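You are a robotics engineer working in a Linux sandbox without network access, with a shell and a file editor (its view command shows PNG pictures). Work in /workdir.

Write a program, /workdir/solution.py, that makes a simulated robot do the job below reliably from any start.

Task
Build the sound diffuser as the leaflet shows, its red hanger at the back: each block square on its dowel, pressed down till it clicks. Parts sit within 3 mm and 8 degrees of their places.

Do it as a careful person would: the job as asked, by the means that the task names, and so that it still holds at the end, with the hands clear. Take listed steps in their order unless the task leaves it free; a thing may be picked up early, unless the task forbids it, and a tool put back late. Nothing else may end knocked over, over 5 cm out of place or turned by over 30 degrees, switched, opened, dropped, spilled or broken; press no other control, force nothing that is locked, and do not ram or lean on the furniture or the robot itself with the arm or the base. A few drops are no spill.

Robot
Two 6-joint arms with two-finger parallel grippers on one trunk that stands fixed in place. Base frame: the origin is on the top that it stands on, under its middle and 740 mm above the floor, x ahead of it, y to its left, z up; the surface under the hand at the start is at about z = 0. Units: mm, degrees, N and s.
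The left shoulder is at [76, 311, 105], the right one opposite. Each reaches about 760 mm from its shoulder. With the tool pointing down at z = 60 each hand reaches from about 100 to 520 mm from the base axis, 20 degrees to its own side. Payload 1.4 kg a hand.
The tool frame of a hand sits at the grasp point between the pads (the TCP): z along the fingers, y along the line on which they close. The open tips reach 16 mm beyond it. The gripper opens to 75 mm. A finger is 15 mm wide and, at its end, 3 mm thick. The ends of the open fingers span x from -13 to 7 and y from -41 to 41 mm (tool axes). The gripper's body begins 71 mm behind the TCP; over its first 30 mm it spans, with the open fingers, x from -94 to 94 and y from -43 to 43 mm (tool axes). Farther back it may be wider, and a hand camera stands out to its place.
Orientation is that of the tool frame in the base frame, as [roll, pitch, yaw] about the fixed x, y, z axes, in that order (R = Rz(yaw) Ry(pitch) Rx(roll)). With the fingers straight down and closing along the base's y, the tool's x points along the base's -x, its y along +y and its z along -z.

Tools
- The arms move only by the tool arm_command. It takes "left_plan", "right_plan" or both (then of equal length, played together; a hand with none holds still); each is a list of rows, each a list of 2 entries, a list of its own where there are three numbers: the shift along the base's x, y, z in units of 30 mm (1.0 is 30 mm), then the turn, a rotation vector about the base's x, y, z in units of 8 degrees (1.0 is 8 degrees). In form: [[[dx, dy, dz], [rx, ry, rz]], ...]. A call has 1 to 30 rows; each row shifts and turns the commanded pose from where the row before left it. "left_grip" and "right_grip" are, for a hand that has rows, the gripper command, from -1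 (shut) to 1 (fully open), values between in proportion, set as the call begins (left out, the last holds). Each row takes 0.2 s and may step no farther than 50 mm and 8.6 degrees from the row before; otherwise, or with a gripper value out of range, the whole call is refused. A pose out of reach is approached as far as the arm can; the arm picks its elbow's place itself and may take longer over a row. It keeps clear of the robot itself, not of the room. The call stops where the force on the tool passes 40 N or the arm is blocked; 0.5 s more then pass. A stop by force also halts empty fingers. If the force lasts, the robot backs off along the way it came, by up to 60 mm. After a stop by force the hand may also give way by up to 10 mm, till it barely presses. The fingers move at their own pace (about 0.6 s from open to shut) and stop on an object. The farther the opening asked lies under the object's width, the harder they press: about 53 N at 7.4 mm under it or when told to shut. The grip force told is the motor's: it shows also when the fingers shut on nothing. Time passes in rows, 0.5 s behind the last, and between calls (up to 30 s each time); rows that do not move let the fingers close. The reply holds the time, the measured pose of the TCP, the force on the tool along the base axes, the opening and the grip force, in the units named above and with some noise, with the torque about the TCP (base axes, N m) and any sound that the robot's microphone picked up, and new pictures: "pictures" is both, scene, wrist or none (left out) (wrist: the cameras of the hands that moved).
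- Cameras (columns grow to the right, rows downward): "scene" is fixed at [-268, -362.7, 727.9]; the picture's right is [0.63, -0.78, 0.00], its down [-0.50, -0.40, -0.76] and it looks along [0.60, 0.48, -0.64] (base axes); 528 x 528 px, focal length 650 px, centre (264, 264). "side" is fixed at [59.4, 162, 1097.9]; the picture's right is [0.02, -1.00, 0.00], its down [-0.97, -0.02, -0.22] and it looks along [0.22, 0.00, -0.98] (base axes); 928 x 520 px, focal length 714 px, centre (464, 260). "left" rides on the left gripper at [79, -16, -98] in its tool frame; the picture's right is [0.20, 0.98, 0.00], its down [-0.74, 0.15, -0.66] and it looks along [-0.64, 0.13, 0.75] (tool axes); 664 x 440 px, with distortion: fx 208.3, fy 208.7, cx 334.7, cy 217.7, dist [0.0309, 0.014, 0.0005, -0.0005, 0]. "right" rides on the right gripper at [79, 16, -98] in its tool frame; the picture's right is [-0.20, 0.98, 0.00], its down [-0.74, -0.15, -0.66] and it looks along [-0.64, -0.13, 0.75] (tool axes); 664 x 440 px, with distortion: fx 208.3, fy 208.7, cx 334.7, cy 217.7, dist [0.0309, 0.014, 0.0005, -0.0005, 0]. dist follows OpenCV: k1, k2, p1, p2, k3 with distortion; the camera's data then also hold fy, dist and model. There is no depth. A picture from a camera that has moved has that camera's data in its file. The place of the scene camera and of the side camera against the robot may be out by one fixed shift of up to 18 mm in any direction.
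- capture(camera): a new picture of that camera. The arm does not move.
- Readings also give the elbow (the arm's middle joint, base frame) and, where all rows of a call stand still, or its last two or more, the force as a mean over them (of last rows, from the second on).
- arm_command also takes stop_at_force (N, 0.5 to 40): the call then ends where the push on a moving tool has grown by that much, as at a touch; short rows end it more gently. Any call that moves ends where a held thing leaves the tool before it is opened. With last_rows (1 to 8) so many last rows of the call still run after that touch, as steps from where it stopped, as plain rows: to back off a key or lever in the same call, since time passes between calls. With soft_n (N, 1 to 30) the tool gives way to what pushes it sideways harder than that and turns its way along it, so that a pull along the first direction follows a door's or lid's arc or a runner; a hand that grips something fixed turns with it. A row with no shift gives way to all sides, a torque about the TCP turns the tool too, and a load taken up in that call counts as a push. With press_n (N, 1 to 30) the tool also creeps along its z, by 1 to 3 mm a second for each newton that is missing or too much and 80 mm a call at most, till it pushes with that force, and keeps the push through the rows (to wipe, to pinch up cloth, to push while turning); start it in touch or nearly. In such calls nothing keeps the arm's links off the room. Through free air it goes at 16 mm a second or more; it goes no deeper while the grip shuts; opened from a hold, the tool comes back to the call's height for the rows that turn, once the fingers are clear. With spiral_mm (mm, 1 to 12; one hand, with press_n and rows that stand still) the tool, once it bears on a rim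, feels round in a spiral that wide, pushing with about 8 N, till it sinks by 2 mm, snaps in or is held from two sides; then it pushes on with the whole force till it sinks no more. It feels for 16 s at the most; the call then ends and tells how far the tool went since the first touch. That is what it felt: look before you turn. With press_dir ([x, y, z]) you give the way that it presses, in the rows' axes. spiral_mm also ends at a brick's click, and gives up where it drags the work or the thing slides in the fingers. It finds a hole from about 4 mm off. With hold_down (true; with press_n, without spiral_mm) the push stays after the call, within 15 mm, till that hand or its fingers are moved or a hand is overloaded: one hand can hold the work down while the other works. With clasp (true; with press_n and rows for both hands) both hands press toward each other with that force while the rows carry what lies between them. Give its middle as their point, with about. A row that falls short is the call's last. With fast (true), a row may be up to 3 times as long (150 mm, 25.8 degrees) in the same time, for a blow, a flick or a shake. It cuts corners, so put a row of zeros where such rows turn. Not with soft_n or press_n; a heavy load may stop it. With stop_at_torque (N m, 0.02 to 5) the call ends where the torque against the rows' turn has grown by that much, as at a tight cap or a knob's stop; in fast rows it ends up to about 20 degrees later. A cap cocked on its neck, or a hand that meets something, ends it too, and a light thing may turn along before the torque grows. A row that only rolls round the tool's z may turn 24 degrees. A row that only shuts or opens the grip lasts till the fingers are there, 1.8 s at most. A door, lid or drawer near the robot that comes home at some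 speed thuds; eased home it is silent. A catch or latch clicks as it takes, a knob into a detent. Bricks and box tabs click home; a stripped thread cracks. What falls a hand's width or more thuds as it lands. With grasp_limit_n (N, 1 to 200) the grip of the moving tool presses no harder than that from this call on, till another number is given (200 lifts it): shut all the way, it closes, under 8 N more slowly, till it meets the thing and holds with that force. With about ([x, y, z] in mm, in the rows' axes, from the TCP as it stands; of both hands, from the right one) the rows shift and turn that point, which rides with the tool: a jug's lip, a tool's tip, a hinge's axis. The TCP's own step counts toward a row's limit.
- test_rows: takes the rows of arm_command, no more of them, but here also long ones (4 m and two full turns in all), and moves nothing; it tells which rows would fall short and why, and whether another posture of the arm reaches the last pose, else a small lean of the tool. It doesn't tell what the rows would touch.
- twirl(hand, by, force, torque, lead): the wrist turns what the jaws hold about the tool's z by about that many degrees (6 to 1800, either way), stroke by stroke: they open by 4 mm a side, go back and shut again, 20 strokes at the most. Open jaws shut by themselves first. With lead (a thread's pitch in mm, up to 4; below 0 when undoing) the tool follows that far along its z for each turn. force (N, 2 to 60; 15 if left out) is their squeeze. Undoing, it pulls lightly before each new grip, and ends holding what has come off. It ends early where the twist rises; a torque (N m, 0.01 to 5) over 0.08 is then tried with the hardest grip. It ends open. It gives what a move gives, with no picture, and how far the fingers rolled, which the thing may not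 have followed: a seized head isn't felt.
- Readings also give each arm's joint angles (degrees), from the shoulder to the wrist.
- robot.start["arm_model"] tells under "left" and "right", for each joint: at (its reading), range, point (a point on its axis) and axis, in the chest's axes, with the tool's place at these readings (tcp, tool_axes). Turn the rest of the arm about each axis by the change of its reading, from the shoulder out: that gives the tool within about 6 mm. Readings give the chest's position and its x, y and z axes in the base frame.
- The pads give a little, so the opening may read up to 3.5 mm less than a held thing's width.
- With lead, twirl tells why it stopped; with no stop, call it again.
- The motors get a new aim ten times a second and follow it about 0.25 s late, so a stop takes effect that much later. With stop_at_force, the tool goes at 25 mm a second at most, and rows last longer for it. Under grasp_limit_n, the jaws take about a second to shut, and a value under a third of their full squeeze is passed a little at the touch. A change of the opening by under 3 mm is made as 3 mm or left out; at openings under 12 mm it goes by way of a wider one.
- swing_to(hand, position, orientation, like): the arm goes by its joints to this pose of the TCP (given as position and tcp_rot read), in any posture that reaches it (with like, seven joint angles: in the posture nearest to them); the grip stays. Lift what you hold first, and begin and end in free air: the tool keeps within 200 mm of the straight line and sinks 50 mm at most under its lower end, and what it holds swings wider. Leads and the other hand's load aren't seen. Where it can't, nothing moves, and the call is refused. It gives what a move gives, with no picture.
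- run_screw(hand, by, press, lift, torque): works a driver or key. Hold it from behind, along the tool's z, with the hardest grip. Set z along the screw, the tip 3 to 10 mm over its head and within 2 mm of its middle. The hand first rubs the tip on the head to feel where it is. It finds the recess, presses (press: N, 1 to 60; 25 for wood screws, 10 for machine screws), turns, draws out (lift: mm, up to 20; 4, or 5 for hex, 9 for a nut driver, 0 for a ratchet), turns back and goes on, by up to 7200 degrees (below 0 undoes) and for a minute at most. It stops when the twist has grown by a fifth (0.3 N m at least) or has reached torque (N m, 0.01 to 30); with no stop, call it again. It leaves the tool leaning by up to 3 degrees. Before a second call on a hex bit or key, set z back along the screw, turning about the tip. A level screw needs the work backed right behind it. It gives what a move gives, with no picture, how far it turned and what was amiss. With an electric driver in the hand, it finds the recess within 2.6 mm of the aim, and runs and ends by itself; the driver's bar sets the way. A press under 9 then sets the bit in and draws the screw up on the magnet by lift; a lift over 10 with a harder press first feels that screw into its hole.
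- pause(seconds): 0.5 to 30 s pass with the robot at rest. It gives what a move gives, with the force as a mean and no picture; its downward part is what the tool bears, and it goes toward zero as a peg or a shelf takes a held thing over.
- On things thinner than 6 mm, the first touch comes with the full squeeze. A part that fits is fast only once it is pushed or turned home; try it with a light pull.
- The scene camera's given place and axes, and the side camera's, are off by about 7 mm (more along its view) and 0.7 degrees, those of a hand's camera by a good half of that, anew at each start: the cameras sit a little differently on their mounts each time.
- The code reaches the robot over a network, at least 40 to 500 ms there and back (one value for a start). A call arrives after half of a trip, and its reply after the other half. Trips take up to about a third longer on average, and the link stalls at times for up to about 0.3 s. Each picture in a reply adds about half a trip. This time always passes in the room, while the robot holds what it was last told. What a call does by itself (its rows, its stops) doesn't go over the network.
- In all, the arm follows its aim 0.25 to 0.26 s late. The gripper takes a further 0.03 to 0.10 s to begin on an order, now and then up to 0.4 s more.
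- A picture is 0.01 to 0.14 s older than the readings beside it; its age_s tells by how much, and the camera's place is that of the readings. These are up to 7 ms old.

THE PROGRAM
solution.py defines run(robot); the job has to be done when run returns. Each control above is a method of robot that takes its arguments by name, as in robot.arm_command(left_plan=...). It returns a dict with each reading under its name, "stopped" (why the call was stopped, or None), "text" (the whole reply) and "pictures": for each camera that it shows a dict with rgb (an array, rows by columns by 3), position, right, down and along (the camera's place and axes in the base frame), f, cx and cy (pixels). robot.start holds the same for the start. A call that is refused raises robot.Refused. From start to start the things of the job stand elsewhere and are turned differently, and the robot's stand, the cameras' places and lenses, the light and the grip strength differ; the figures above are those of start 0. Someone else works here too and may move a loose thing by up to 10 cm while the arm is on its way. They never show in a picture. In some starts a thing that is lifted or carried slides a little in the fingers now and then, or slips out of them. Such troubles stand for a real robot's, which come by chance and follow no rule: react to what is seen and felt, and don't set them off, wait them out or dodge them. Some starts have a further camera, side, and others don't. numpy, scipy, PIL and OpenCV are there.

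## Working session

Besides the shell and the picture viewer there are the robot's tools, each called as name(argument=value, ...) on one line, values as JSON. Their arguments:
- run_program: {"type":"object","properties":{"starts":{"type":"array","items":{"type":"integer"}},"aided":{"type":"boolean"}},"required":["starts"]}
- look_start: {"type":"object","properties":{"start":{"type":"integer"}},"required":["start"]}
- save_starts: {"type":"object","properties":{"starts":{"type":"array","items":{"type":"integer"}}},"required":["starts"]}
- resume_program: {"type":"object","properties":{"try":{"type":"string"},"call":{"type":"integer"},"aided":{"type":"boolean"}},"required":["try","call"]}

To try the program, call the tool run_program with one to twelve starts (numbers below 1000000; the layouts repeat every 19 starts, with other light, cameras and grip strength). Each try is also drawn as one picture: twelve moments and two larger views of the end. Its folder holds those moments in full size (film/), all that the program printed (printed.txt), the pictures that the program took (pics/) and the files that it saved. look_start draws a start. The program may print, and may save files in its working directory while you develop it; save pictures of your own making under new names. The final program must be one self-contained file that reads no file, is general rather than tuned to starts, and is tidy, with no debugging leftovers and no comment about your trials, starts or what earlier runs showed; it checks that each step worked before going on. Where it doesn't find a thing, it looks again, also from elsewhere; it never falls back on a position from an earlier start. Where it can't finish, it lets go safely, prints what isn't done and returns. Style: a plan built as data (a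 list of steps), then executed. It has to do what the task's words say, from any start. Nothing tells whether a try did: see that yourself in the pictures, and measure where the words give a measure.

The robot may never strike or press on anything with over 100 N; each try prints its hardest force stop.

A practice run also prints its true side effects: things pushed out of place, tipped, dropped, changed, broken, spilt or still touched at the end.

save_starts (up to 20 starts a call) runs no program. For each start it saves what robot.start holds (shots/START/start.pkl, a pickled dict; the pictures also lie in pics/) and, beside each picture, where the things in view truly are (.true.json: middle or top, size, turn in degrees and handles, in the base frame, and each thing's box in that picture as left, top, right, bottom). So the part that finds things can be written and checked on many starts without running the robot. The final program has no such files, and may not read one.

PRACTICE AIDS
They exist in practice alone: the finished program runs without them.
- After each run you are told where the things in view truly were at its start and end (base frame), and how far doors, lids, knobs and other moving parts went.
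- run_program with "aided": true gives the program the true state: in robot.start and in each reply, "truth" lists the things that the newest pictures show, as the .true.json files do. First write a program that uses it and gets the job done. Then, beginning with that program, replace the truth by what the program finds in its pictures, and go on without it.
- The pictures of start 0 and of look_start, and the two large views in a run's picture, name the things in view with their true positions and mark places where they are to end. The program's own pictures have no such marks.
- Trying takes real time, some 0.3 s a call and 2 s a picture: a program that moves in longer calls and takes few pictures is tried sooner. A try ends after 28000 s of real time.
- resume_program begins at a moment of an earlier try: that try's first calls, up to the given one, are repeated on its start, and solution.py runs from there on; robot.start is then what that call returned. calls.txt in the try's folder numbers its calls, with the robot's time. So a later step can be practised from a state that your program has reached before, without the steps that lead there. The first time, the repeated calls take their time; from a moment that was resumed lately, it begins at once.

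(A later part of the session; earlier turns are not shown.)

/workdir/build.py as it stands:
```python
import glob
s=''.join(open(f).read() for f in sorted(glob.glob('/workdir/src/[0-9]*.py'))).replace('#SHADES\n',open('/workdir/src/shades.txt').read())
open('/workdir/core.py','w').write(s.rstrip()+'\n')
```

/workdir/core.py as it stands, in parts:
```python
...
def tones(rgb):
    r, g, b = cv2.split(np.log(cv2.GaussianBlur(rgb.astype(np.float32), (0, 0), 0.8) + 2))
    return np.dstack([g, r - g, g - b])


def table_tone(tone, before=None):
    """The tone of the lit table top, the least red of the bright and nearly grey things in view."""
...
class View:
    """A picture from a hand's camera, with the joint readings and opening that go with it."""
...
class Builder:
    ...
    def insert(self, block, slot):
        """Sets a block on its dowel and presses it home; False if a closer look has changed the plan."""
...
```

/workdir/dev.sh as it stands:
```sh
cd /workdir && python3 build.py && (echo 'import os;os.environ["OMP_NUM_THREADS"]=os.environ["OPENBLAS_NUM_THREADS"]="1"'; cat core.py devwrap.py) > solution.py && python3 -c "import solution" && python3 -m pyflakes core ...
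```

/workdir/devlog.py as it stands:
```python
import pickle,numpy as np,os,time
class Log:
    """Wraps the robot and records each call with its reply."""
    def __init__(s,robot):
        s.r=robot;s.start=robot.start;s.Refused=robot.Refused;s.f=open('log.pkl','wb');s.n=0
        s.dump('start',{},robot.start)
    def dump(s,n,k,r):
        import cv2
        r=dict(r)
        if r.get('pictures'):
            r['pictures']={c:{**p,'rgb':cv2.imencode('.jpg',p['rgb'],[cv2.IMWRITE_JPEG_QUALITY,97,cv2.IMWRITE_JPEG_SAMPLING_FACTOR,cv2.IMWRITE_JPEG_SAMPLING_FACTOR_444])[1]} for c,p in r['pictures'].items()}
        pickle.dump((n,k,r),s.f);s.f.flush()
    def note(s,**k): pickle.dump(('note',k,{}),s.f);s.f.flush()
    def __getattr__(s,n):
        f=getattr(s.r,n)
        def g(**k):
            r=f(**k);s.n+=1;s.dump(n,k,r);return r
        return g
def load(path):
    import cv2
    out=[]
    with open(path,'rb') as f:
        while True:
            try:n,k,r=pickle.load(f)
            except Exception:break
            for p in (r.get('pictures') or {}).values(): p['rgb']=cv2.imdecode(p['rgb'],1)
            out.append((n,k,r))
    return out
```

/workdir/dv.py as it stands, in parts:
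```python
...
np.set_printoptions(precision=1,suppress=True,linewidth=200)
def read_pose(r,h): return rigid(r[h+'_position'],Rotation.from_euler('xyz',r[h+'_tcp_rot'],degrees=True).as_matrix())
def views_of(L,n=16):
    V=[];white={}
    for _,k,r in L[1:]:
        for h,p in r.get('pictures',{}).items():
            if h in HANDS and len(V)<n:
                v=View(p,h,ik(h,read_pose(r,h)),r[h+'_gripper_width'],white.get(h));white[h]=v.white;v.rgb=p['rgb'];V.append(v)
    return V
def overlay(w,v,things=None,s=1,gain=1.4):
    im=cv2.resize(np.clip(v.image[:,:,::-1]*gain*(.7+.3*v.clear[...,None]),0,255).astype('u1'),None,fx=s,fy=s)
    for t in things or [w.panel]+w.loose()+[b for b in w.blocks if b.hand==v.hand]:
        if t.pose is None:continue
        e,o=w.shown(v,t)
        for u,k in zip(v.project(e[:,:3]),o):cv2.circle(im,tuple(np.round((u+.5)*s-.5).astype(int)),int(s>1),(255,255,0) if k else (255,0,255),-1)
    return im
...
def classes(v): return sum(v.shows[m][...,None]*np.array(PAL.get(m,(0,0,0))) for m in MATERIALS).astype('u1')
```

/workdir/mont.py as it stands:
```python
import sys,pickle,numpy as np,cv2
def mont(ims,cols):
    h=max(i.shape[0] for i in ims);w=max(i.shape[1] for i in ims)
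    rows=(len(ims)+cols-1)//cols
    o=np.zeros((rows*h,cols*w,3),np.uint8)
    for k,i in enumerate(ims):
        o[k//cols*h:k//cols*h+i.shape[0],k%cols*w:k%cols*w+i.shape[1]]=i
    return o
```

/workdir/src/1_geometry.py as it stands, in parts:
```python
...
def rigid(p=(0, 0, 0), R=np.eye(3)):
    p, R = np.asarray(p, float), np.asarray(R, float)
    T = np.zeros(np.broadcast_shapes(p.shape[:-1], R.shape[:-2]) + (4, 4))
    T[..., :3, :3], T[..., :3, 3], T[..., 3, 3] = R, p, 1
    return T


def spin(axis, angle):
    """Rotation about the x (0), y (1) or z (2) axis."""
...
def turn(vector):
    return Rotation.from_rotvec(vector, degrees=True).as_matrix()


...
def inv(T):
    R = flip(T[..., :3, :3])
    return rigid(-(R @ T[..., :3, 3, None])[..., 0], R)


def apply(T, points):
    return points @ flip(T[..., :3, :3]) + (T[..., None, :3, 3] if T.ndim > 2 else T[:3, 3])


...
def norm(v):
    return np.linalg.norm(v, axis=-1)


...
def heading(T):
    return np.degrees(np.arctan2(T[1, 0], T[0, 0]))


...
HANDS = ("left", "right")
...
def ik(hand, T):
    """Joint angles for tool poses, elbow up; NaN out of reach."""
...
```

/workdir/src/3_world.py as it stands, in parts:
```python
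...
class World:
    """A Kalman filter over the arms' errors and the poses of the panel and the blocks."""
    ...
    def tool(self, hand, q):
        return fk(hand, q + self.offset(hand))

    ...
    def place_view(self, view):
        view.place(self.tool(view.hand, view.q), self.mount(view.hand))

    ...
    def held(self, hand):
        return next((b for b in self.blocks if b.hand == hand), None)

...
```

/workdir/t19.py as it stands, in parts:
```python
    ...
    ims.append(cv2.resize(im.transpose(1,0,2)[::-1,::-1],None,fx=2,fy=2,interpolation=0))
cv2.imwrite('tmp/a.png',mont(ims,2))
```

run_program(starts=[0,18], aided=true)

```text
start 0: the program ran to its end; ended at 544 s after 273 calls; force stops 0; side effects: df block16 is still touched; picture: runs/011_start0/film.png
truly, at the start (base frame, mm): diffuser panel middle [294.0, 184.0, 14.0], turned -90.0 degrees; brown diffuser block middle [439.0, 539.0, 51.0], turned -88.0 degrees; brown diffuser block middle [450.0, -12.0, 51.0], turned -82.0 degrees; brown diffuser block middle [439.0, 465.0, 51.0], turned -86.0 degrees; brown diffuser block middle [453.0, -86.0, 51.0], turned -92.0 degrees; brown diffuser block middle [439.0, 391.0, 51.0], turned -93.0 degrees; blue diffuser block middle [428.0, -252.0, 20.0], turned 0.0 degrees; blue diffuser block middle [391.0, 628.0, 20.0], turned -3.0 degrees; blue diffuser block middle [376.0, -15.0, 41.0], turned -83.0 degrees; blue diffuser block middle [365.0, 465.0, 41.0], turned -86.0 degrees; orange diffuser block middle [379.0, -89.0, 31.0], turned -88.0 degrees; orange diffuser block middle [375.0, 397.0, 26.0], turned 7.0 degrees; orange diffuser block middle [382.0, -163.0, 31.0], turned -91.0 degrees; orange diffuser block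 middle [278.0, 620.0, 20.0], turned 133.0 degrees; cream diffuser block middle [302.0, -18.0, 21.0], turned -89.0 degrees; cream diffuser block middle [291.0, 465.0, 21.0], turned -90.0 degrees
truly, at the end (base frame, mm): diffuser panel middle [294.0, 184.0, 14.0], turned -90.0 degrees; brown diffuser block middle [439.0, 539.0, 51.0], turned -88.0 degrees; brown diffuser block middle [450.0, -12.0, 51.0], turned -82.0 degrees; brown diffuser block middle [439.0, 465.0, 51.0], turned -86.0 degrees; brown diffuser block middle [453.0, -86.0, 51.0], turned -92.0 degrees; brown diffuser block middle [439.0, 391.0, 51.0], turned -93.0 degrees; blue diffuser block middle [428.0, -252.0, 20.0], turned 0.0 degrees; blue diffuser block middle [391.0, 628.0, 20.0], turned -3.0 degrees; blue diffuser block middle [376.0, -15.0, 41.0], turned -83.0 degrees; blue diffuser block middle [365.0, 465.0, 41.0], turned -86.0 degrees; orange diffuser block middle [379.0, -89.0, 31.0], turned -88.0 degrees; orange diffuser block middle [375.0, 397.0, 26.0], turned 9.0 degrees; orange diffuser block middle [382.0, -163.0, 31.0], turned -91.0 degrees; orange diffuser block middle [278.0, 620.0, 20.0], turned 133.0 degrees; cream diffuser block middle [280.0, 205.0, 29.0], turned -90.0 degrees; cream diffuser block middle [291.0, 465.0, 21.0], turned -90.0 degrees
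set_blocks: something isn't where it was
set_blocks: something isn't where it was
set_blocks: something isn't where it was
set_blocks: something isn't where it was
set_blocks: something isn't where it was
set_blocks: something isn't where it was
set_blocks: something isn't where it was
set_blocks: something isn't where it was
set_blocks: something isn't where it was
set_blocks: something isn't where it was
Not done: setting the cream blocks; setting the orange blocks; setting the blue blocks; setting the brown blocks; looking the work over
calls 273 cpu 32 seated 3 home 3 heading -90.9

start 18: the program crashed; ended at 725 s after 359 calls; force stops 2, the hardest at 44 N; side effects: df block14 is still touched; picture: runs/011_start18/film.png
truly, at the start (base frame, mm): diffuser panel middle [310.0, 180.0, 14.0], turned -30.0 degrees; brown diffuser block middle [439.0, 539.0, 51.0], turned -88.0 degrees; brown diffuser block middle [439.0, -31.0, 51.0], turned -84.0 degrees; brown diffuser block middle [439.0, 465.0, 51.0], turned -86.0 degrees; brown diffuser block middle [439.0, -105.0, 51.0], turned -94.0 degrees; brown diffuser block middle [439.0, 391.0, 51.0], turned -93.0 degrees; blue diffuser block middle [458.0, -253.0, 20.0], turned 2.0 degrees; blue diffuser block middle [379.0, 614.0, 20.0], turned -5.0 degrees; blue diffuser block middle [365.0, -31.0, 41.0], turned -86.0 degrees; blue diffuser block middle [365.0, 465.0, 41.0], turned -86.0 degrees; orange diffuser block middle [365.0, -105.0, 31.0], turned -90.0 degrees; orange diffuser block middle [365.0, 391.0, 31.0], turned -93.0 degrees; orange diffuser block middle [344.0, -268.0, 20.0], turned -77.0 degrees; orange diffuser block middle [272.0, 617.0, 20.0], turned -119.0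 degrees; cream diffuser block middle [309.0, -37.0, 21.0], turned -9.0 degrees; cream diffuser block middle [291.0, 465.0, 21.0], turned -90.0 degrees
truly, at the end (base frame, mm): diffuser panel middle [297.0, 199.0, 14.0], turned -91.0 degrees; brown diffuser block middle [439.0, 539.0, 51.0], turned -88.0 degrees; brown diffuser block middle [439.0, -31.0, 51.0], turned -84.0 degrees; brown diffuser block middle [439.0, 465.0, 51.0], turned -86.0 degrees; brown diffuser block middle [439.0, -105.0, 51.0], turned -94.0 degrees; brown diffuser block middle [439.0, 391.0, 51.0], turned -93.0 degrees; blue diffuser block middle [458.0, -253.0, 20.0], turned 2.0 degrees; blue diffuser block middle [379.0, 614.0, 20.0], turned -5.0 degrees; blue diffuser block middle [365.0, -31.0, 41.0], turned -86.0 degrees; blue diffuser block middle [365.0, 465.0, 41.0], turned -86.0 degrees; orange diffuser block middle [365.0, -105.0, 31.0], turned -90.0 degrees; orange diffuser block middle [365.0, 391.0, 31.0], turned -93.0 degrees; orange diffuser block middle [344.0, -268.0, 20.0], turned -77.0 degrees; orange diffuser block middle [272.0, 617.0, 20.0], turned -119.0 degrees; cream diffuser block middle [283.0, 221.0, 29.0], turned -1.0 degrees; cream diffuser block middle [274.0, 240.0, 362.0], turned -95.0 degrees
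t was
No click was heard from the cream block at (0, 1), even under the full push.
set_blocks: the cream block doesn't go onto its dowel
set_blocks: there is no clear way
calls 359 cpu 36 seated 4 home 4 heading -90.4
Traceback (most recent call last):
  File "solution.py", line 1831, in carry_out
    if step(self, *args):
       ~~~~^^^^^^^^^^^^^
  File "solution.py", line 1783, in set_blocks
    self.bring(Journey(self.room, block))
    ~~~~~~~~~~^^^^^^^^^^^^^^^^^^^^^^^^^^^
  File "solution.py", line 1806, in bring
    self.insert(journey.block, slot)
    ~~~~~~~~~~~^^^^^^^^^^^^^^^^^^^^^
  File "solution.py", line 1881, in g
    try:r=f(self,*a,**k)
          ~^^^^^^^^^^^^^
  File "solution.py", line 1623, in insert
    self.hover(arm, self.tool_for(block, world.panel.pose @ world.seat(slot), entry + 20), entry + 28)
    ~~~~~~~~~~^^^^^^^^^^^^^^^^^^^^^^^^^^^^^^^^^^^^^^^^^^^^^^^^^^^^^^^^^^^^^^^^^^^^^^^^^^^^^^^^^^^^^^^^
  File "solution.py", line 1442, in hover
    self.travel(arm, lifted(arm.hand, ik(arm.hand, tool), tool[2, 3] + height), width)
    ~~~~~~~~~~~^^^^^^^^^^^^^^^^^^^^^^^^^^^^^^^^^^^^^^^^^^^^^^^^^^^^^^^^^^^^^^^^^^^^^^^
  File "solution.py", line 1437, in travel
    stops = route(self.room, arm.hand, arm.joints, goal, self.shape(arm.hand, width or 0), margin)
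  File "solution.py", line 1361, in route
    raise Trouble("there is no clear way")
<run_path>.Trouble: there is no clear way

During handling of the above exception, another exception occurred:

Traceback (most recent call last):
  File "solution.py", line 1920, in run
    try:_run(_robot)
        ~~~~^^^^^^^^
  File "solution.py", line 1854, in run
    if not builder.carry_out(step, *args):
           ~~~~~~~~~~~~~~~~~^^^^^^^^^^^^^
  File "solution.py", line 1837, in carry_out
    self.recover()
    ~~~~~~~~~~~~^^
  File "solution.py", line 1881, in g
    try:r=f(self,*a,**k)
          ~^^^^^^^^^^^^^
  File "solution.py", line 1721, in recover
    arm.follow([lifted(arm.hand, arm.joints, arm.pose[2, 3] + step) for step in (15, 30, 50, 70)], 16)
    ~~~~~~~~~~^^^^^^^^^^^^^^^^^^^^^^^^^^^^^^^^^^^^^^^^^^^^^^^^^^^^^^^^^^^^^^^^^^^^^^^^^^^^^^^^^^^^^^^^
  File "solution.py", line 1050, in follow
    raise Trouble("a pose is out of reach")
<run_path>.Trouble: a pose is out of reach
```

```bash
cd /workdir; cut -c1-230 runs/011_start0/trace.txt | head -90
```

```text
[36] find <16>
[36] pick cream#1|[ 274.2 -253.4   15. ]s6.0 right T[ 273.5 -253.3   31. ]t10y-3
[38]     look right  wood:0/0.00[ 0.2  0.1 -0.   0.  -0.   0.1] cream:44/0.82[ 1.1  0.2  0.  -0.  -0.  -0.3] 
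[45] insert cream#1(hand)[ 3.4  0.  16.6]s6.0 (0 5)
[47]     look right  wood:94/0.97[ 0.  -0.4  0.  -0.   0.  -0. ] cream:24/0.96[-1.2 -0.2 -1.6 -0.   0.9 -0.1] 
[48]       cmd settle  foot[ 2.5 -1.5 14.8] lean[-1.1  0.5] yaw0.1 F [1.8 2.8 0.3] w 39.2  
[49]       cmd settle  foot[ 0.6 -0.6 22.4] lean[-0.1  0. ] yaw-0.0 F [-0.7  0.4 -0.9] w 39.2  
[50]     look right  wood:96/0.96[ 0.1  0.1  0.  -0.   0.  -0. ] cream:24/1.00[ 0.1 -0.  -0.2 -0.   0.3 -0. ] 
[51]       cmd settle  foot[ 0.9 -1.3 19.5] lean[-0.4  0.1] yaw0.1 F [1.3 3.4 0.4] w 39.2  
[52]       cmd settle  foot[ 0.1 -0.8 19.5] lean[-0.2  0. ] yaw0.1 F [2.2 2.2 0. ] w 39.2  
[52] lower right  
[53]       cmd lower  foot[-0.1  0.4  7.5] lean[0.2 0.1] yaw0.0 F [1.8 2.6 0.4] w 39.2  
[54]       cmd lower  foot[-1.6 -0.9 -0. ] lean[ 0.2 -0.1] yaw-0.0 F [-0.3  1.8  6.6] w 39.2  
[55]       cmd press  foot[-1.4 -2.  -2.2] lean[0.1 0.3] yaw0.1 F [-0.4  0.1 10.9] w 39.2  
[56]       cmd press  foot[-1.7 -2.1 -4. ] lean[0.1 0.5] yaw0.0 F [ 1.2  1.7 19.5] w 39.2 snap 
[57]       cmd relax  foot[-2.3 -1.3 -0.9] lean[0.4 0.2] yaw-0.1 F [1.  0.1 0.7] w 39.2  
[58]       cmd grip  foot[-2.5 -1.5 -1. ] lean[0.4 0.2] yaw-0.1 F [-0.4 -0.2 -0.1] w 52.2  
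[59] pick cream#8|[ 316.2 -113.2   21.2]s6.0 right T[ 314.4 -113.3   37.1]t15y4
[61]     look right  wood:40/0.70[-0.1 -0.4 -0.   0.  -0.  -0.1] cream:44/0.95[ 0.   0.1 -0.1 -0.   0.  -0.3] 
[68] insert cream#8(hand)[ 1.7  0.  16.3]s6.0 (1 4)
[70]     look right  wood:115/0.86[-0.3  0.2  0.  -0.   0.   0.1] cream:23/1.00[-0.1 -0.1 -0.6 -0.   1.1  0. ] 
[71]       cmd settle  foot[ 3.1 -0.  31.6] lean[-1.4  0.7] yaw-0.1 F [2.  3.1 1.1] w 39.2  
[72]       cmd settle  foot[-0.3  0.1 40.6] lean[ 0.5 -0.2] yaw0.3 F [1.9 2.3 0.3] w 39.2  
[73]     look right  wood:112/0.85[ 0.   0.3  0.  -0.   0.   0. ] cream:23/1.00[ 0.2 -0.  -0.3  0.   0.3  0. ] 
[74]       cmd settle  foot[ 0.2 -0.6 36.5] lean[ 0.1 -0.1] yaw0.1 F [0.  0.  0.7] w 39.2  
[74] lower right  
[75]       cmd lower  foot[ 2.4 -2.1 21.4] lean[-0.6  0.3] yaw0.2 F [ 0.2 -1.3  0.1] w 39.2  
[76]       cmd lower  foot[ 4.2 -0.8 12.5] lean[-0.8  0.5] yaw-0.3 F [ 0.3 -0.2  6. ] w 39.2  
[77]       cmd lower  foot[ 3.2 -2.2 12.1] lean[-0.5  0.3] yaw-0.1 F [ 0.7  0.5 10.7] w 39.2  
[77]   !! lower -> False
[78]       cmd insert  foot[ 4.2 -2.6 35.1] lean[-0.9  0.5] yaw0.0 F [-2.2 -3.2 -1.2] w 39.2  
[79]       cmd settle  foot[ 0.2 -0.6 39. ] lean[-0.3  0. ] yaw0.1 F [ 0.2 -2.6 -1.6] w 39.2  
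[80]     look right  wood:111/0.86[-0.   0.2 -0.  -0.   0.  -0. ] cream:23/1.00[ 0.1 -0.  -0.3 -0.  -0.1  0. ] 
[81]       cmd settle  foot[-0.6 -0.  36.9] lean[ 0.  -0.1] yaw0.3 F [ 0.6  0.6 -1.2] w 39.2  
[81] lower right  
[82]       cmd lower  foot[ 2.  -1.5 21. ] lean[-0.6  0.3] yaw0.0 F [ 1.4  2.8 -0.3] w 39.2  
[83]       cmd lower  foot[ 2.3 -1.8 14.6] lean[-0.1  0.1] yaw0.0 F [1.7 0.8 3.2] w 39.2  
[84]       cmd lower  foot[-2.5  1.1 -0.2] lean[ 1.9 -0.5] yaw-0.3 F [ 0.8  0.4 -0.1] w 39.2 snap stopped in row 3 (right hand): it sank and bears again, or is held from two sides; the commanded pose is now the measured one
[85]       cmd lower  foot[-1.9  0.7 -0.4] lean[ 0.4 -0.2] yaw-0.2 F [-2.7 -3.8  1.3] w 39.2  
[86]       cmd relax  foot[-1.8  1.   0.1] lean[ 0.4 -0.2] yaw-0.3 F [-0.6 -2.1  0. ] w 39.2  
[87]       cmd grip  foot[-2.   0.9  0.1] lean[ 0.4 -0.2] yaw-0.3 F [-0.9 -1.3  0.1] w 52.2  
[88] pick cream#13|[298.6 -20.2  21.5]s6.0 left T[297.8 -20.1  37.5]t10y1
[91]     look left  wood:133/0.75[-0.  -0.1  0.  -0.   0.   0.3] cream:44/0.93[-0.3 -0.1  0.   0.  -0.1 -0. ] 
[97] insert cream#13(hand)[ 2.  0. 16.]s6.0 (1 2)
[99]     look left  wood:129/0.90[ 0.7  0.1 -0.  -0.   0.  -0.2] cream:24/1.00[-1.   0.1  1.  -0.   0.1  0.1] 
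[100]       cmd settle  foot[-1.  -1.8 24. ] lean[0.4 0.3] yaw-0.0 F [-0.3 -0.2  0. ] w 39.2  
[101]       cmd settle  foot[ 0.4 -0.9 22.2] lean[-0.3  0.3] yaw-0.2 F [-0.1 -0.6  1.6] w 39.2  
[102]     look left  wood:123/0.87[ 0.1 -0.1 -0.   0.   0.  -0. ] cream:24/1.00[-0.2  0.1 -0.   0.   0.2 -0. ] 
[103]       cmd settle  foot[ 0.6 -0.3 18.6] lean[ 0.2 -0.2] yaw0.5 F [ 1.5 -0.1 -0.5] w 39.2  
[103] lower left  
[104]       cmd lower  foot[ 1.3 -0.1  5.5] lean[-0.1  0.5] yaw0.5 F [ 1.4 -0.3  1.1] w 39.2  
[105]       cmd lower  foot[0.3 0.6 1.1] lean[0.1 0. ] yaw0.1 F [0.8 0.1 7.3] w 39.2  
[106]       cmd press  foot[ 0.8 -0.3  0.5] lean[0.1 0.2] yaw-0.0 F [ 0.6 -0.1 12.7] w 39.2  
[107]       cmd press  foot[ 0.7 -0.6 -0.9] lean[0.2 0.4] yaw-0.0 F [ 0.2  1.7 17.7] w 39.2 snap 
[108]       cmd relax  foot[1.5 0.2 0.3] lean[0.1 0.2] yaw0.1 F [-0.2  1.8 -0.3] w 39.2  
[109]       cmd grip  foot[1.5 0.2 0.3] lean[0.1 0.2] yaw0.1 F [-0.1  0.8 -0.3] w 52.2  
[110] pick cream#10|[293.5 390.3  21.4]s6.0 left T[292.7 390.2  37.5]t10y6
[112]     look left  wood:63/0.92[-0.2  0.4 -0.  -0.   0.   0.1] cream:44/0.93[ 0.1 -0.2  0.   0.  -0.   0.5] 
[118] insert cream#10(hand)[ 2.6  0.  16.1]s6.0 (0 1)
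[120]     look left  wood:118/0.82[-0.1 -0.2 -0.  -0.   0.  -0. ] cream:24/0.96[-1.2  0.1 -0.2  0.   0.3  0.1] 
[121]       cmd settle  foot[ 0.4 -3.4 37.4] lean[-0.1  0.9] yaw0.1 F [-0.6  0.3  0.3] w 39.2  
[122]       cmd settle  foot[-1.   0.3 40. ] lean[0.4 0.1] yaw0.2 F [ 0.1  2.  -0.7] w 39.2  
[123]     look left  wood:110/0.75[-0.1 -0.1 -0.  -0.   0.  -0. ] cream:24/0.96[-0.1  0.   0.1  0.  -0.1 -0. ] 
[124]       cmd settle  foot[ 1.   1.4 37.5] lean[-0.3 -0.2] yaw0.1 F [ 1.4  0.  -0.3] w 39.2  
[125]       cmd settle  foot[ 0.2 -0.1 35. ] lean[-0.1 -0. ] yaw0.1 F [ 0.  -0.1  1.2] w 39.2  
[125] lower left  
[126]       cmd lower  foot[-2.  -2.4 20.7] lean[0.5 0.8] yaw0.3 F [-0.4  0.1  0.4] w 39.2  
[127]       cmd lower  foot[-1.  -4.4 13.2] lean[0.2 0.9] yaw0.1 F [-0.7  0.6  8.6] w 39.2  
[128]       cmd lower  foot[-0.9 -4.4 12.7] lean[0.2 0.8] yaw-0.1 F [-2.9  0.2 15.5] w 39.2  
[128]   !! lower -> False
[129]       cmd insert  foot[-0.5 -7.1 37.4] lean[0.  1.4] yaw-0.2 F [-0.3  0.8 -1. ] w 39.2  
[130]       cmd settle  foot[-0.1 -0.4 41.4] lean[0.1 0.1] yaw0.7 F [-0.4 -0.7 -0.8] w 39.2  
[131]       cmd settle  foot[ 2.1  0.4 39.8] lean[-0.6 -0.1] yaw0.4 F [ 1.4 -0.3 -0.3] w 39.2  
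[132]     look left  wood:112/0.78[ 0.   0.1 -0.  -0.   0.  -0. ] cream:24/0.96[-0.1  0.   0.1  0.  -0.2 -0. ] cream:26/0.38[ 0.  0. -0.  0. -0.  0.] GONE cream#5|[294.4 464.9  21.3]s6.0
[132]   !! insert something isn't where it was
[132] recover
[134] regain
[134] search ([294.4 464.9   0. ]) (0 -60 60 -100 100 30) 2
[136]     look left  wood:110/0.96[ 0.   0.4  0.  -0.   0.   0. ] 
[138]     look left  wood:73/0.95[-0.  -0.   0.  -0.   0.  -0.1] 
[138] find ( )
[138] insert cream#10(hand)[ 0.9  0.1 16.1]s6.0 (0 1)
[140]     look left  wood:119/0.85[ 0.1 -0.4 -0.  -0.   0.   0. ] cream:24/1.00[-0.1  0.   0.1 -0.   0.1 -0. ] 
[141]       cmd settle  foot[ 0.5 -2.7 38.9] lean[0.1 0.7] yaw0.4 F [1.1 0.3 0.4] w 39.2  
[142]       cmd settle  foot[ 1.  -0.5 38.3] lean[-0.2  0.2] yaw0.5 F [ 1.6 -0.9  0.5] w 39.2  
[143]     look left  wood:110/0.78[-0.   0.1 -0.  -0.   0.  -0. ] cream:24/1.00[-0.   0.   0.1  0.  -0.  -0. ] cream:28/0.43[ 0.  0. -0.  0. -0. -0.] GONE cream#5|[294.5 465.4  21.1]s2.5
[143]   !! insert something isn't where it was
[143] recover
[145] regain
[145] search ([294.5 465.4   0. ]) (0 -60 60 -100 100 30) 2
```

```bash
cd /workdir && grep -v "cmd settle" runs/011_start18/trace.txt | cut -c1-200 | awk 'NR<8 || /!!|GONE|press_home|pick|stopped/' | head -60; tail -32 runs/011_start18/trace.txt | cut -c1-220
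```

```text
[36] find <16>
[38]     look left  wood:117/0.93[16.  49.9 -0.  -0.  -0.   6.4] 
[40]     look left  wood:112/1.00[-0.   0.5 -0.  -0.   0.   0.1] 
[52]     look left  wood:124/0.98[ 0.3  0.6  0.  -0.   0.   0.5] 
[52] pick cream#1|[ 301.2 -176.9   21.3]s6.0 right T[ 301.3 -179.2   37.1]t19y95
[55]     look right  wood:123/0.84[ 0.1  0.2 -0.1  0.   0.  -0. ] cream:44/0.80[ 0.2  0.4  0.   0.2  0.1 -0. ] 
[61] insert cream#1(hand)[ 3.5  0.  15.1]s6.0 (0 5)
[63]     look right  wood:94/0.87[-0.3 -0.7 -0.   0.  -0.  -0. ] cream:23/0.91[-1.5  0.   0.2 -0.   0.3 -0. ] blue:18/0.00[ 0.1 -0.9  0.  -0.   0.  -0. ] GONE blue#14|[381.4  -4.9  41.8]s6.0
[63]   !! insert something isn't where it was
[83] pick cream#8|[309.3 -94.2  21.5]s6.0 left T[306.6 -93.9  37.2]t21y-6
[102]   !! lower -> False
[117] pick cream#13|[318.8 -33.5  21.7]s6.0 left T[314.6 -32.9  36.9]t30y-8
[133]   !! lower -> False
[148] pick cream#10|[297.2 395.5  21.4]s6.0 left T[296.4 395.3  37.4]t10y7
[167]   !! lower -> False
[176]   !! lower -> False
[180]     look left  wood:120/0.83[ 0.1  0.   0.  -0.   0.  -0. ] cream:24/0.92[ 0.1  0.  -0.2 -0.   0.6 -0. ] cream:31/0.48[ 0.  0. -0.  0. -0. -0.] GONE cream#5|[296.5 470.3  21.2]s6.0
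[180]   !! insert something isn't where it was
[191]     look left  wood:121/0.85[-0.  -0.2  0.  -0.   0.   0. ] cream:24/1.00[-0.1  0.   0.2 -0.   0.  -0. ] cream:29/0.45[ 0.  0. -0.  0.  0.  0.] GONE cream#5|[296.4 470.5  21.1]s5.9
[191]   !! insert something isn't where it was
[202]     look left  wood:121/0.83[ 0.  -0.2  0.  -0.   0.   0. ] cream:24/1.00[-0.   0.   0.7  0.   0.4 -0. ] cream:31/0.52[ 0.  0. -0.  0.  0.  0.] GONE cream#5|[296.2 470.4  21.2]s5.7
[202]   !! insert something isn't where it was
[213]     look left  wood:121/0.87[-0.1 -0.2  0.  -0.   0.   0. ] cream:24/1.00[-0.   0.   0.6 -0.   0.7 -0. ] cream:30/0.43[ 0.  0. -0.  0.  0.  0.] GONE cream#5|[296.2 470.5  21.1]s5.8
[213]   !! insert something isn't where it was
[224]     look left  wood:120/0.82[-0.1 -0.2  0.  -0.   0.  -0. ] cream:24/1.00[-0.1  0.   0.5 -0.  -0.2 -0. ] cream:31/0.45[ 0.  0. -0.  0.  0.  0.] GONE cream#5|[296.3 470.7  21. ]s5.7
[224]   !! insert something isn't where it was
[235]     look left  wood:122/0.84[-0.  -0.2  0.  -0.   0.   0. ] cream:24/1.00[-0.1  0.   0.4  0.   0.6 -0. ] cream:31/0.55[ 0.  0. -0.  0.  0.  0.] GONE cream#5|[296.2 470.7  20.9]s6.0
[235]   !! insert something isn't where it was
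[246]     look left  wood:120/0.82[-0.1 -0.2  0.  -0.   0.   0. ] cream:24/1.00[-0.1  0.   0.8 -0.   0.9 -0. ] cream:31/0.45[ 0.  0. -0.  0.  0.  0.] GONE cream#5|[296.2 470.7  21. ]s6.0
[251]   !! lower -> False
[255]     look left  wood:122/0.86[ 0.  -0.1  0.  -0.   0.   0. ] cream:24/0.92[ 0.1 -0.  -0.4  0.  -0.1  0. ] cream:30/0.47[ 0.  0. -0.  0.  0.  0.] GONE cream#5|[296.2 470.8  20.9]s6.0
[255]   !! insert something isn't where it was
[270]   !! lower -> False
[281]       cmd press  foot[ -1.6  58.9 -13.8] lean[-2.5 -5.9] yaw0.2 F [ 0.7 -0.4  3.2] w 39.8  stopped in row 3 (left hand): the force on the tool passed its limit at 44 N (the readings are from aft
[284] press_home cream#10
[292]       cmd press  F [ 0.1 -0.8  0.2] w 0.0  stopped in row 3 (left hand): the force on the tool passed its limit at 40 N (the readings are from after the stop); the commanded pose is now the mea
[294] pick cream#5|[296.3 470.8  20.9]s6.0 left T[294.6 470.8  36.8]t15y0
[312]   !! lower -> False
[322]   !! lower -> False
[333]   !! lower -> False
[334]   !! insert the cream block doesn't go onto its dowel
[338]   !! insert -> False
[340]   !! insert -> False
[342]   !! insert -> False
[344]   !! insert -> False
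[346]   !! insert -> False
[348]   !! insert -> False
[350]   !! insert -> False
[352]   !! insert -> False
[354]   !! insert -> False
[356]   !! insert -> False
[358]   !! insert -> False
[358]   !! insert there is no clear way
[359]   !! recover a pose is out of reach
[340]   !! insert -> False
[340] insert cream#5(hand)[ 1.2  0.1 15. ]s6.0 (2 1)
[342]     look left  wood:213/0.86[ 0.1  0.2  0.  -0.   0.  -0. ] cream:22/1.00[-0.4  0.   0.2 -0.  -0.2 -0. ] 
[342]   !! insert -> False
[342] insert cream#5(hand)[ 0.8  0.2 15.2]s6.0 (2 1)
[344]     look left  wood:166/0.80[-0. -0.  0. -0.  0. -0.] cream:22/0.91[-0.2  0.   0.3  0.  -0.3 -0.1] 
[344]   !! insert -> False
[344] insert cream#5(hand)[ 0.7  0.2 15.4]s6.0 (2 1)
[346]     look left  wood:41/0.76[ 0.1  0.  -0.  -0.  -0.  -0. ] cream:22/0.91[ 0.   0.  -0.3 -0.  -0.7 -0. ] 
[346]   !! insert -> False
[346] insert cream#5(hand)[ 0.7  0.2 15.1]s6.0 (2 1)
[348]     look left  wood:25/0.72[ 0.1  0.   0.  -0.   0.  -0. ] cream:22/0.95[ 0.1 -0.  -0.6  0.   1.6 -0. ] 
[348]   !! insert -> False
[348] insert cream#5(hand)[ 0.8  0.2 14.5]s6.0 (2 1)
[350]     look left  wood:11/0.73[ 0.1 -0.   0.  -0.   0.  -0. ] cream:22/0.91[ 0.5 -0.   0.3 -0.  -0.8 -0. ] 
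[350]   !! insert -> False
[350] insert cream#5(hand)[ 1.3  0.2 14.8]s6.0 (2 1)
[352]     look left  wood:0/0.00[ 0. -0.  0.  0.  0. -0.] cream:22/0.86[-0.3 -0.  -0.2 -0.   1.5 -0. ] 
[352]   !! insert -> False
[352] insert cream#5(hand)[ 1.   0.2 14.6]s6.0 (2 1)
[354]     look left  wood:0/0.00[ 0. -0. -0. -0. -0. -0.] cream:22/0.91[ 0.2 -0.  -0.   0.   0.2  0. ] 
[354]   !! insert -> False
[354] insert cream#5(hand)[ 1.2  0.2 14.5]s6.0 (2 1)
[356]     look left  wood:0/0.00[ 0. -0. -0. -0. -0.  0.] cream:22/1.00[-0.3  0.   0.1  0.  -0.1 -0. ] 
[356]   !! insert -> False
[356] insert cream#5(hand)[ 0.9  0.2 14.7]s6.0 (2 1)
[358]     look left  wood:0/0.00[-0. -0.  0. -0. -0.  0.] cream:22/0.95[-0.1  0.   0.3 -0.   0.1 -0. ] 
[358]   !! insert -> False
[358] insert cream#5(hand)[ 0.8  0.2 15. ]s6.0 (2 1)
[358]   !! insert there is no clear way
[358] recover
[359]   !! recover a pose is out of reach
```

```bash
cd /workdir && cat > fr.py <<'EOF'
from dv import *
np.set_printoptions(precision=2)
def leads(f):
    L=load(f+'/log.pkl');cmd={h:read_pose(L[0][2],h) for h in HANDS};q={h:ik(h,cmd[h]) for h in HANDS};out=[];i=0
    for n,k,r in L[1:]:
        if n=='note':continue
        i+=1
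        if n!='arm_command':continue
        for h in HANDS:
            if h+'_plan' not in k:continue
            A=[ik(h,cmd[h])]
            for s,t in k[h+'_plan']:
                cmd[h]=rigid(cmd[h][:3,3]+np.array(s)*30,turn(np.array(t)*8)@cmd[h][:3,:3]);A.append(ik(h,cmd[h]))
            T=read_pose(r,h);q1=ik(h,T)
            if r['stopped']:cmd[h]=T
            out.append(dict(i=i,h=h,A=np.array(A),q0=q[h],q=q1,F=np.array(r[h+'_wrist_force']),w=r[h+'_gripper_width'],stop=r['stopped'],rest=sum(not np.any(x) for x in k[h+'_plan'])));q[h]=q1
    return out
if __name__=='__main__':
    for d in leads(sys.argv[1]):
        if int(sys.argv[2])<=d['i']<=int(sys.argv[3]):print(d['i'],d['h'][0],len(d['A'])-1,d['rest'],'dq',d['q']-d['q0'],'lead',d['A'][-1]-d['q'],'F',d['F'][2])
EOF
python3 fr.py runs/011_start0 69 83;python3 fr.py runs/011_start0 119 131
```

```text
69 r 25 3 dq [ 25.61  38.71 -62.67  25.21  15.49 -57.6 ] lead [ 0.3  -1.98  0.23 -1.04  0.36 -0.64] F -0.1
71 r 4 3 dq [ 0.03 -2.53  7.89 -6.84  0.45 -0.32] lead [ 0.45 -2.29  1.58 -1.6   0.37 -0.57] F 1.1
72 r 4 3 dq [ 0.13 -2.08  1.69 -1.74  0.15 -0.19] lead [ 0.48 -1.59  0.71 -0.9   0.22 -0.38] F 0.3
74 r 4 3 dq [ 0.08  0.03  0.92 -0.83 -0.02  0.15] lead [ 0.4   1.25  0.22 -0.61  0.24  0.61] F 0.7
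75 r 5 2 dq [ 0.03  0.16  3.08 -2.39  0.05 -0.02] lead [ 0.36  1.2   0.43 -0.88  0.19  0.63] F 0.1
76 r 5 2 dq [-0.26  0.03  1.96 -1.75  0.01  0.19] lead [-0.14  1.17  1.92 -2.56  0.19  0.44] F 6.0
77 r 5 2 dq [ 0.21 -0.42  0.82 -0.76 -0.03  0.07] lead [ 0.2   1.58  2.96 -3.76  0.22 -0.73] F 10.7
78 r 5 2 dq [-0.01  0.59 -6.26  6.14  0.01 -0.18] lead [ 0.21  1.34 -1.18  0.76  0.21 -0.55] F -1.2
79 r 4 3 dq [ 0.05  0.4  -1.51  0.36 -0.09 -0.02] lead [ 0.16  0.94 -0.59 -1.1   0.3  -0.53] F -1.6
81 r 4 3 dq [-0.01 -0.03  0.84 -0.92  0.03 -0.18] lead [ 0.18 -1.04  1.19 -1.38  0.28 -0.35] F -1.2
82 r 5 2 dq [-0.02 -0.15  3.79 -2.93  0.03  0.24] lead [ 0.2  -1.28  0.56 -0.83  0.25  0.47] F -0.3
83 r 5 2 dq [ 0.02 -0.93  3.08 -2.72  0.01  0.02] lead [ 0.18 -0.55  1.13 -1.73  0.24  0.45] F 3.2
119 l 11 3 dq [-31.42   3.2  -10.65   8.47   3.73 -24.46] lead [-0.11  0.87  0.2  -0.95  0.38  0.06] F -0.2
121 l 5 3 dq [-0.15  0.17  4.14 -4.55 -0.67  0.06] lead [-0.1   0.7   0.62 -1.03 -0.46  0.7 ] F 0.3
122 l 4 3 dq [-0.03 -0.07 -0.53 -0.08  0.66 -0.  ] lead [-0.07 -1.07 -0.36 -1.43  0.32  0.85] F -0.7
124 l 4 3 dq [ 0.02 -0.04  0.47 -0.87 -0.65  0.13] lead [-0.09 -1.03  1.1  -1.51 -0.46  0.94] F -0.3
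125 l 4 3 dq [-0.   -0.01  0.58 -0.34  0.16 -0.01] lead [-0.09 -1.02  0.87 -1.17  0.82  1.05] F 1.2
126 l 5 2 dq [-0.02  1.03  2.3  -2.4   0.53 -0.05] lead [-0.07  0.51  0.84 -1.13  0.4   1.2 ] F 0.4
127 l 5 2 dq [-0.05  0.07  1.7  -1.73 -0.32  0.04] lead [-0.02  0.87  1.67 -2.75 -0.82  1.26] F 8.6
128 l 5 2 dq [ 0.04 -0.07  0.19 -0.24 -0.12  0.24] lead [-0.05  1.82  2.75 -4.3  -0.8   1.13] F 15.5
129 l 5 2 dq [-0.04 -1.15 -4.6   6.32 -0.23  0.04] lead [-0.02 -1.   -1.02  0.35 -0.58  1.09] F -1.0
130 l 4 3 dq [ 0.03 -0.05 -0.87 -0.34  0.41 -0.82] lead [-0.04 -0.96 -0.54 -1.21  0.55  0.1 ] F -0.8
131 l 4 3 dq [ 0.04 -0.03  0.4  -0.71 -0.67  0.15] lead [-0.08 -0.92  0.83 -1.15 -0.22  1.05] F -0.3
```

```bash
cd /workdir && awk -F'[][]' '($2>=266 && $2<=283) || ($2>=307&&$2<=337)' runs/011_start18/trace.txt | grep -v look | cut -c1-170; python3 - <<'EOF'
import sys;sys.path.insert(0,'/workdir')
from devlog import load
L=[x for x in load('/workdir/runs/011_start18/log.pkl') if x[0]!='note']
for i,(n,k,r) in enumerate(L):
    if 'spiral_mm' in k:print(i,r['stopped'],{a:b for a,b in r.items() if 'went' in a},r['clock']-L[i-1][2]['clock'],[l for l in r['text'].split('\n') if 'spiral' in l or 'feel' in l or 'note' in l])
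EOF
```

```text
[267]       cmd settle  foot[ 0.9  7.6 50.8] lean[-0.2 -1.6] yaw0.1 F [2. 0. 0.] w 39.0  
[268]       cmd settle  foot[ 0.8  5.8 42.4] lean[0.  0.3] yaw0.1 F [-0.9 -0.3 -0.3] w 39.0  
[269]       cmd settle  foot[-0.5  5.9 42.5] lean[0.2 0.2] yaw-1.3 F [ 0.7  0.7 -0.4] w 39.0  
[269] lower left  
[270]       cmd lower  foot[-0.3  7.3 41.6] lean[ 0.1 -0.8] yaw-1.1 F [ 0.9 -0.7  0.4] w 39.0  
[270]   !! lower -> False
[271]       cmd insert  foot[-0.6  4.9 32.2] lean[0.4 0.7] yaw-0.8 F [-0.3  0.6 -0.1] w 39.0  
[272]       cmd settle  foot[ -0.8 -10.6  34.3] lean[0.2 3.2] yaw-0.4 F [ 1.4  0.8 -0.3] w 39.0  
[273]       cmd settle  foot[-0.9 -9.2 39.6] lean[0.2 1.8] yaw0.3 F [2.1 0.4 0.9] w 39.0  
[275]       cmd settle  foot[-2.8 -8.7 37.2] lean[0.6 1.9] yaw-1.8 F [ 0.9 -0.2  0.7] w 39.0  
[276]       cmd settle  foot[ -2.7 -11.2  34.9] lean[0.7 2.3] yaw-1.6 F [ 1.9 -0.5  0.3] w 39.0  
[277]       cmd settle  foot[ 1.5 10.4 51.2] lean[-0.4 -1.7] yaw-1.4 F [-0.8  0.7 -0.6] w 39.0  
[277] lower left  
[278]       cmd lower  foot[ 2.5 14.7 51.6] lean[-0.4 -2.6] yaw-0.0 F [ 1.1 -0.4  0.8] w 39.0  
[279]       cmd lower  foot[ 0.2 17.5 14.5] lean[-2.5 -4.4] yaw0.8 F [-3.3 -2.2  9.6] w 39.0  
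[280]       cmd lower  foot[ -2.   55.7 -13.2] lean[-0.1 -6.1] yaw0.0 F [-1.4  0.  17.2] w 39.4  
[281]       cmd press  foot[ -1.6  58.9 -13.8] lean[-2.5 -5.9] yaw0.2 F [ 0.7 -0.4  3.2] w 39.8  stopped in row 3 (left hand): the force on the tool passed its limit at 4
[282]       cmd relax  foot[ -1.5  58.9 -13.7] lean[-2.5 -5.9] yaw0.2 F [-0.4  0.4  3.7] w 39.8  
[283]       cmd grip  foot[ -2.2  58.8 -13.8] lean[-2.3 -5.9] yaw0.2 F [0.1 0.1 0.2] w 63.6  
[308]       cmd settle  foot[-0.2 -0.  33.5] lean[0.1 1. ] yaw-0.3 F [ 0.3 -0.3  1.1] w 39.4  
[309]       cmd settle  foot[-0.9 -0.4 32.6] lean[0.3 1. ] yaw-0.2 F [1.5 0.2 0.8] w 39.4  
[310]       cmd settle  foot[ 0.3 -1.7 36.3] lean[-0.2 -0. ] yaw0.1 F [ 0.8 -0.7  0.6] w 39.4  
[310] lower left  
[311]       cmd lower  foot[ 0.5 -2.3 20.1] lean[0.1 1.2] yaw0.3 F [-0.4  0.8  1.2] w 39.4  
[312]       cmd lower  foot[-0.9 -2.9 14.1] lean[-0.1  0.4] yaw0.1 F [-1.6 -0.7  9.3] w 39.4  
[312]   !! lower -> False
[313]       cmd insert  foot[-1.7 -4.  38.2] lean[0.1 0.8] yaw0.2 F [ 0.1 -0.8 -0.9] w 39.4  
[314]       cmd settle  foot[-0.1 -1.6 38.8] lean[-0.1  0.2] yaw0.0 F [-0.5  0.8 -1.9] w 39.4  
[315]       cmd settle  foot[-0.4  0.1 36. ] lean[0.1 1. ] yaw0.3 F [-1.   0.2 -0.4] w 39.4  
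[317]       cmd settle  foot[ 0.3 -0.5 33.9] lean[0.2 0.8] yaw-0.2 F [1.4 0.4 0.4] w 39.4  
[318]       cmd settle  foot[-0.8  0.3 36.6] lean[ 0.1 -0.2] yaw0.2 F [ 0.5 -0.8  1.1] w 39.4  
[319]       cmd settle  foot[ 1.5 -1.6 32.8] lean[-0.2  1.2] yaw-0.1 F [0.7 0.  0.5] w 39.4  
[319] lower left  
[320]       cmd lower  foot[-0.7 -0.6 19.4] lean[0.1 0.3] yaw0.2 F [0.3 0.4 0.9] w 39.4  
[321]       cmd lower  foot[-0.5 -1.9 14. ] lean[0.3 1. ] yaw0.1 F [-2.4  0.  14.3] w 39.4  
[322]       cmd lower  foot[ 2.7  2.2 11.9] lean[2.3 1.9] yaw0.2 F [-2.3  2.1  7.9] w 39.4  
[322]   !! lower -> False
[323]       cmd insert  foot[ 8.1 11.7 47.3] lean[1.7 1.6] yaw0.7 F [ 0.8 -0.2 -0.5] w 39.4  
[324]       cmd settle  foot[11.4  9.3 44.4] lean[-0.1  0.4] yaw0.4 F [0.6 0.  0.9] w 39.4  
[325]       cmd settle  foot[13.8 11.6 44.4] lean[-0.6  0. ] yaw0.1 F [1.4 0.1 0.7] w 39.4  
[327]       cmd settle  foot[13.7 12.2 44.6] lean[-0.8 -0.8] yaw-0.1 F [-0.5 -0.1  0.8] w 39.4  
[328]       cmd settle  foot[14.2 13.7 43.3] lean[-0.8 -1. ] yaw-0.1 F [ 1.1  1.  -0.1] w 39.4  
[329]       cmd settle  foot[13.3  8.2 43.1] lean[-0.7  0.3] yaw-0.1 F [-0.1  0.3  0.1] w 39.4  
[329] lower left  
[330]       cmd lower  foot[ 9.4  9.8 38.3] lean[ 0.1 -0.3] yaw-0.1 F [0.  0.3 1.2] w 39.4  
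[331]       cmd lower  foot[14.   9.8 30.4] lean[ 1.5 -3. ] yaw0.2 F [-2.   1.6 10.5] w 39.4  
[332]       cmd lower  foot[14.3 11.  28.6] lean[ 4.3 -2.1] yaw-4.4 F [-6.2  5.5 26. ] w 39.4  
[333]       cmd lower  foot[15.1 11.3 29.7] lean[ 1.7 -3.5] yaw-4.0 F [ 0.6 -0.2  9.9] w 39.4  
[333]   !! lower -> False
[334]       cmd insert  foot[12.5 -7.5 43.6] lean[ 1.2 -2.7] yaw-4.3 F [-0.2  0.  -1.6] w 39.4  
[334]   !! insert the cream block doesn't go onto its dowel
[334] recover
[336] insert cream#5(hand)[ 1.1  0.2 14.8]s6.0 (2 1)
176 None {'the left tool went since the first touch': [0.8, 1.1, 0.2]} 17.0 []
279 None {'the left tool went since the first touch': [0.0, 1.4, 0.1]} 20.200000000000045 []
322 None {'the left tool went since the first touch': [4.9, -3.4, -2.1]} 17.0 []
331 None {'the left tool went since the first touch': [0.2, -4.6, -0.5]} 17.799999999999955 []
333 None {'the left tool went since the first touch': [-1.0, -1.7, -1.2]} 17.0 []
```

```bash
cd /workdir && cat > show.py <<'EOF'
from dv import *
class Run:
    def __init__(s,f):
        A=load(f+'/log.pkl');s.calls=[x for x in A if x[0]!='note'];s.states={x[1]['n']:x[1]['state'] for x in A if x[0]=='note'}
    def reading(s,i,h):
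        while h+'_position' not in s.calls[i][2]:i-=1
        r=s.calls[i][2];return ik(h,read_pose(r,h)),r[h+'_gripper_width']
    def world(s,i):
        w=World();e,T=s.states[max(k for k in s.states if k<=i)];w.errors={h:v.copy() for h,v in e.items()}
        for t,(c,p,h,sl,su) in zip([w.panel]+w.blocks,T):t.pose,t.hand,t.slot,t.sure=p,h,sl,su
        return w
    def view(s,i,w=None):
        n,k,r=s.calls[i];h=k['camera'];first=next(x[2]['pictures'][h] for x in s.calls[1:] if x[0]=='capture' and x[1]['camera']==h)
        v=View(r['pictures'][h],h,*s.reading(i,h),table_tone(tones(first['rgb'])));(w or s.world(i)).place_view(v);return v
    def truth(s,i,name):return [t for t in s.calls[i][2].get('truth',[]) if name in t['name']]
if __name__=='__main__':
    R=Run(sys.argv[1]);ims=[];sc=float(sys.argv[2])
    for a in sys.argv[3:]:
        i=int(a.rstrip('cr'));w=R.world(i) if i>=min(R.states) else R.world(min(R.states));v=R.view(i,w)
        im=cv2.resize(classes(v),None,fx=sc,fy=sc) if a[-1]=='c' else cv2.resize(np.clip(v.image[:,:,::-1]*1.3,0,255).astype('u1'),None,fx=sc,fy=sc) if a[-1]=='r' else overlay(w,v,s=sc,gain=1.3)
        im=im[:int(330*sc)];cv2.putText(im,a,(4,20),0,.7,(255,255,255),2);ims.append(im)
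    cv2.imwrite('tmp/a.png',mont(ims,max(1,int(2000//(664*sc)))))
EOF
python3 - <<'EOF'
import os,sys;os.chdir('/workdir');sys.path.insert(0,'.')
from show import *
R=Run('runs/011_start18')
for i in (100,101,102,131,132,133,165,166,167,174,175,176,310,311,312,319,320,321,322):
    w=R.world(i);b=w.held('left');q,_=R.reading(i,'left');P=inv(w.panel.pose)@w.tool('left',q)@b.pose
    t=R.truth(i,'panel')[0];TP=rigid(np.r_[t['centre'][:2],0],spin(2,t['yaw']))@rigid(-14*Y)
    c=min(R.truth(i,'cream'),key=lambda c:norm(apply(inv(TP),np.array(c['centre']))-P[:3,3]))
    print(i,'est',P[:3,3],'true',apply(inv(TP),np.array(c['centre'])),c['tilt'],t['centre'],t['yaw'],round(heading(w.panel.pose),1))
EOF
python3 show.py runs/011_start18 1.5 316 316c 180 63
```

```text
100 est [61.8 -2.6 52.3] true [236.8  30.1  21. ] 0 [297.0, 200.0, 14.0] -91.0 -90.3
101 est [60.1 -2.8 44.3] true [236.8  30.1  21. ] 0 [297.0, 200.0, 14.0] -91.0 -90.3
102 est [61.  -3.6 43.9] true [236.8  30.1  21. ] 0 [297.0, 200.0, 14.0] -91.0 -90.3
131 est [-22.5   0.2  50.6] true [-21.7  -1.4  50. ] 1 [297.0, 200.0, 14.0] -91.0 -90.2
132 est [-21.6   0.2  49.3] true [-21.7  -1.4  49. ] 1 [297.0, 200.0, 14.0] -91.0 -90.2
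133 est [-21.2  -1.7  43.4] true [-21.7  -3.4  43. ] 1 [297.0, 200.0, 14.0] -91.0 -90.2
165 est [-63.5  40.9  50. ] true [-20.8  -0.4  29. ] 0 [297.0, 200.0, 14.0] -91.0 -90.3
166 est [-63.7  39.2  42.5] true [-20.8  -0.4  29. ] 0 [297.0, 200.0, 14.0] -91.0 -90.3
167 est [-63.2  39.1  42.2] true [-20.8  -0.4  29. ] 0 [297.0, 200.0, 14.0] -91.0 -90.3
174 est [-63.3  39.   42.3] true [-20.8  -0.4  29. ] 0 [297.0, 200.0, 14.0] -91.0 -90.3
175 est [-64.7  39.1  42. ] true [-20.8  -0.4  29. ] 0 [297.0, 200.0, 14.0] -91.0 -90.3
176 est [-64.9  39.7  42.3] true [-20.8  -0.4  29. ] 0 [297.0, 200.0, 14.0] -91.0 -90.3
310 est [-62.7 -43.7  65.3] true [-62.  -45.1  65. ] 1 [297.0, 200.0, 14.0] -91.0 -90.3
311 est [-62.5 -44.   49.1] true [-61.  -46.1  49. ] 2 [297.0, 200.0, 14.0] -91.0 -90.3
312 est [-63.9 -44.8  43.1] true [-61.9 -47.1  43. ] 1 [297.0, 200.0, 14.0] -91.0 -90.3
319 est [-61.5 -43.3  61.8] true [-62.  -44.1  62. ] 2 [297.0, 200.0, 14.0] -91.0 -90.3
320 est [-63.6 -42.6  48.4] true [-63.  -44.1  48. ] 1 [297.0, 200.0, 14.0] -91.0 -90.3
321 est [-63.4 -43.7  43. ] true [-63.  -45.1  43. ] 2 [297.0, 200.0, 14.0] -91.0 -90.3
322 est [-59.7 -39.3  40.9] true [-61.1 -40.1  41. ] 3 [297.0, 200.0, 14.0] -91.0 -90.3
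```

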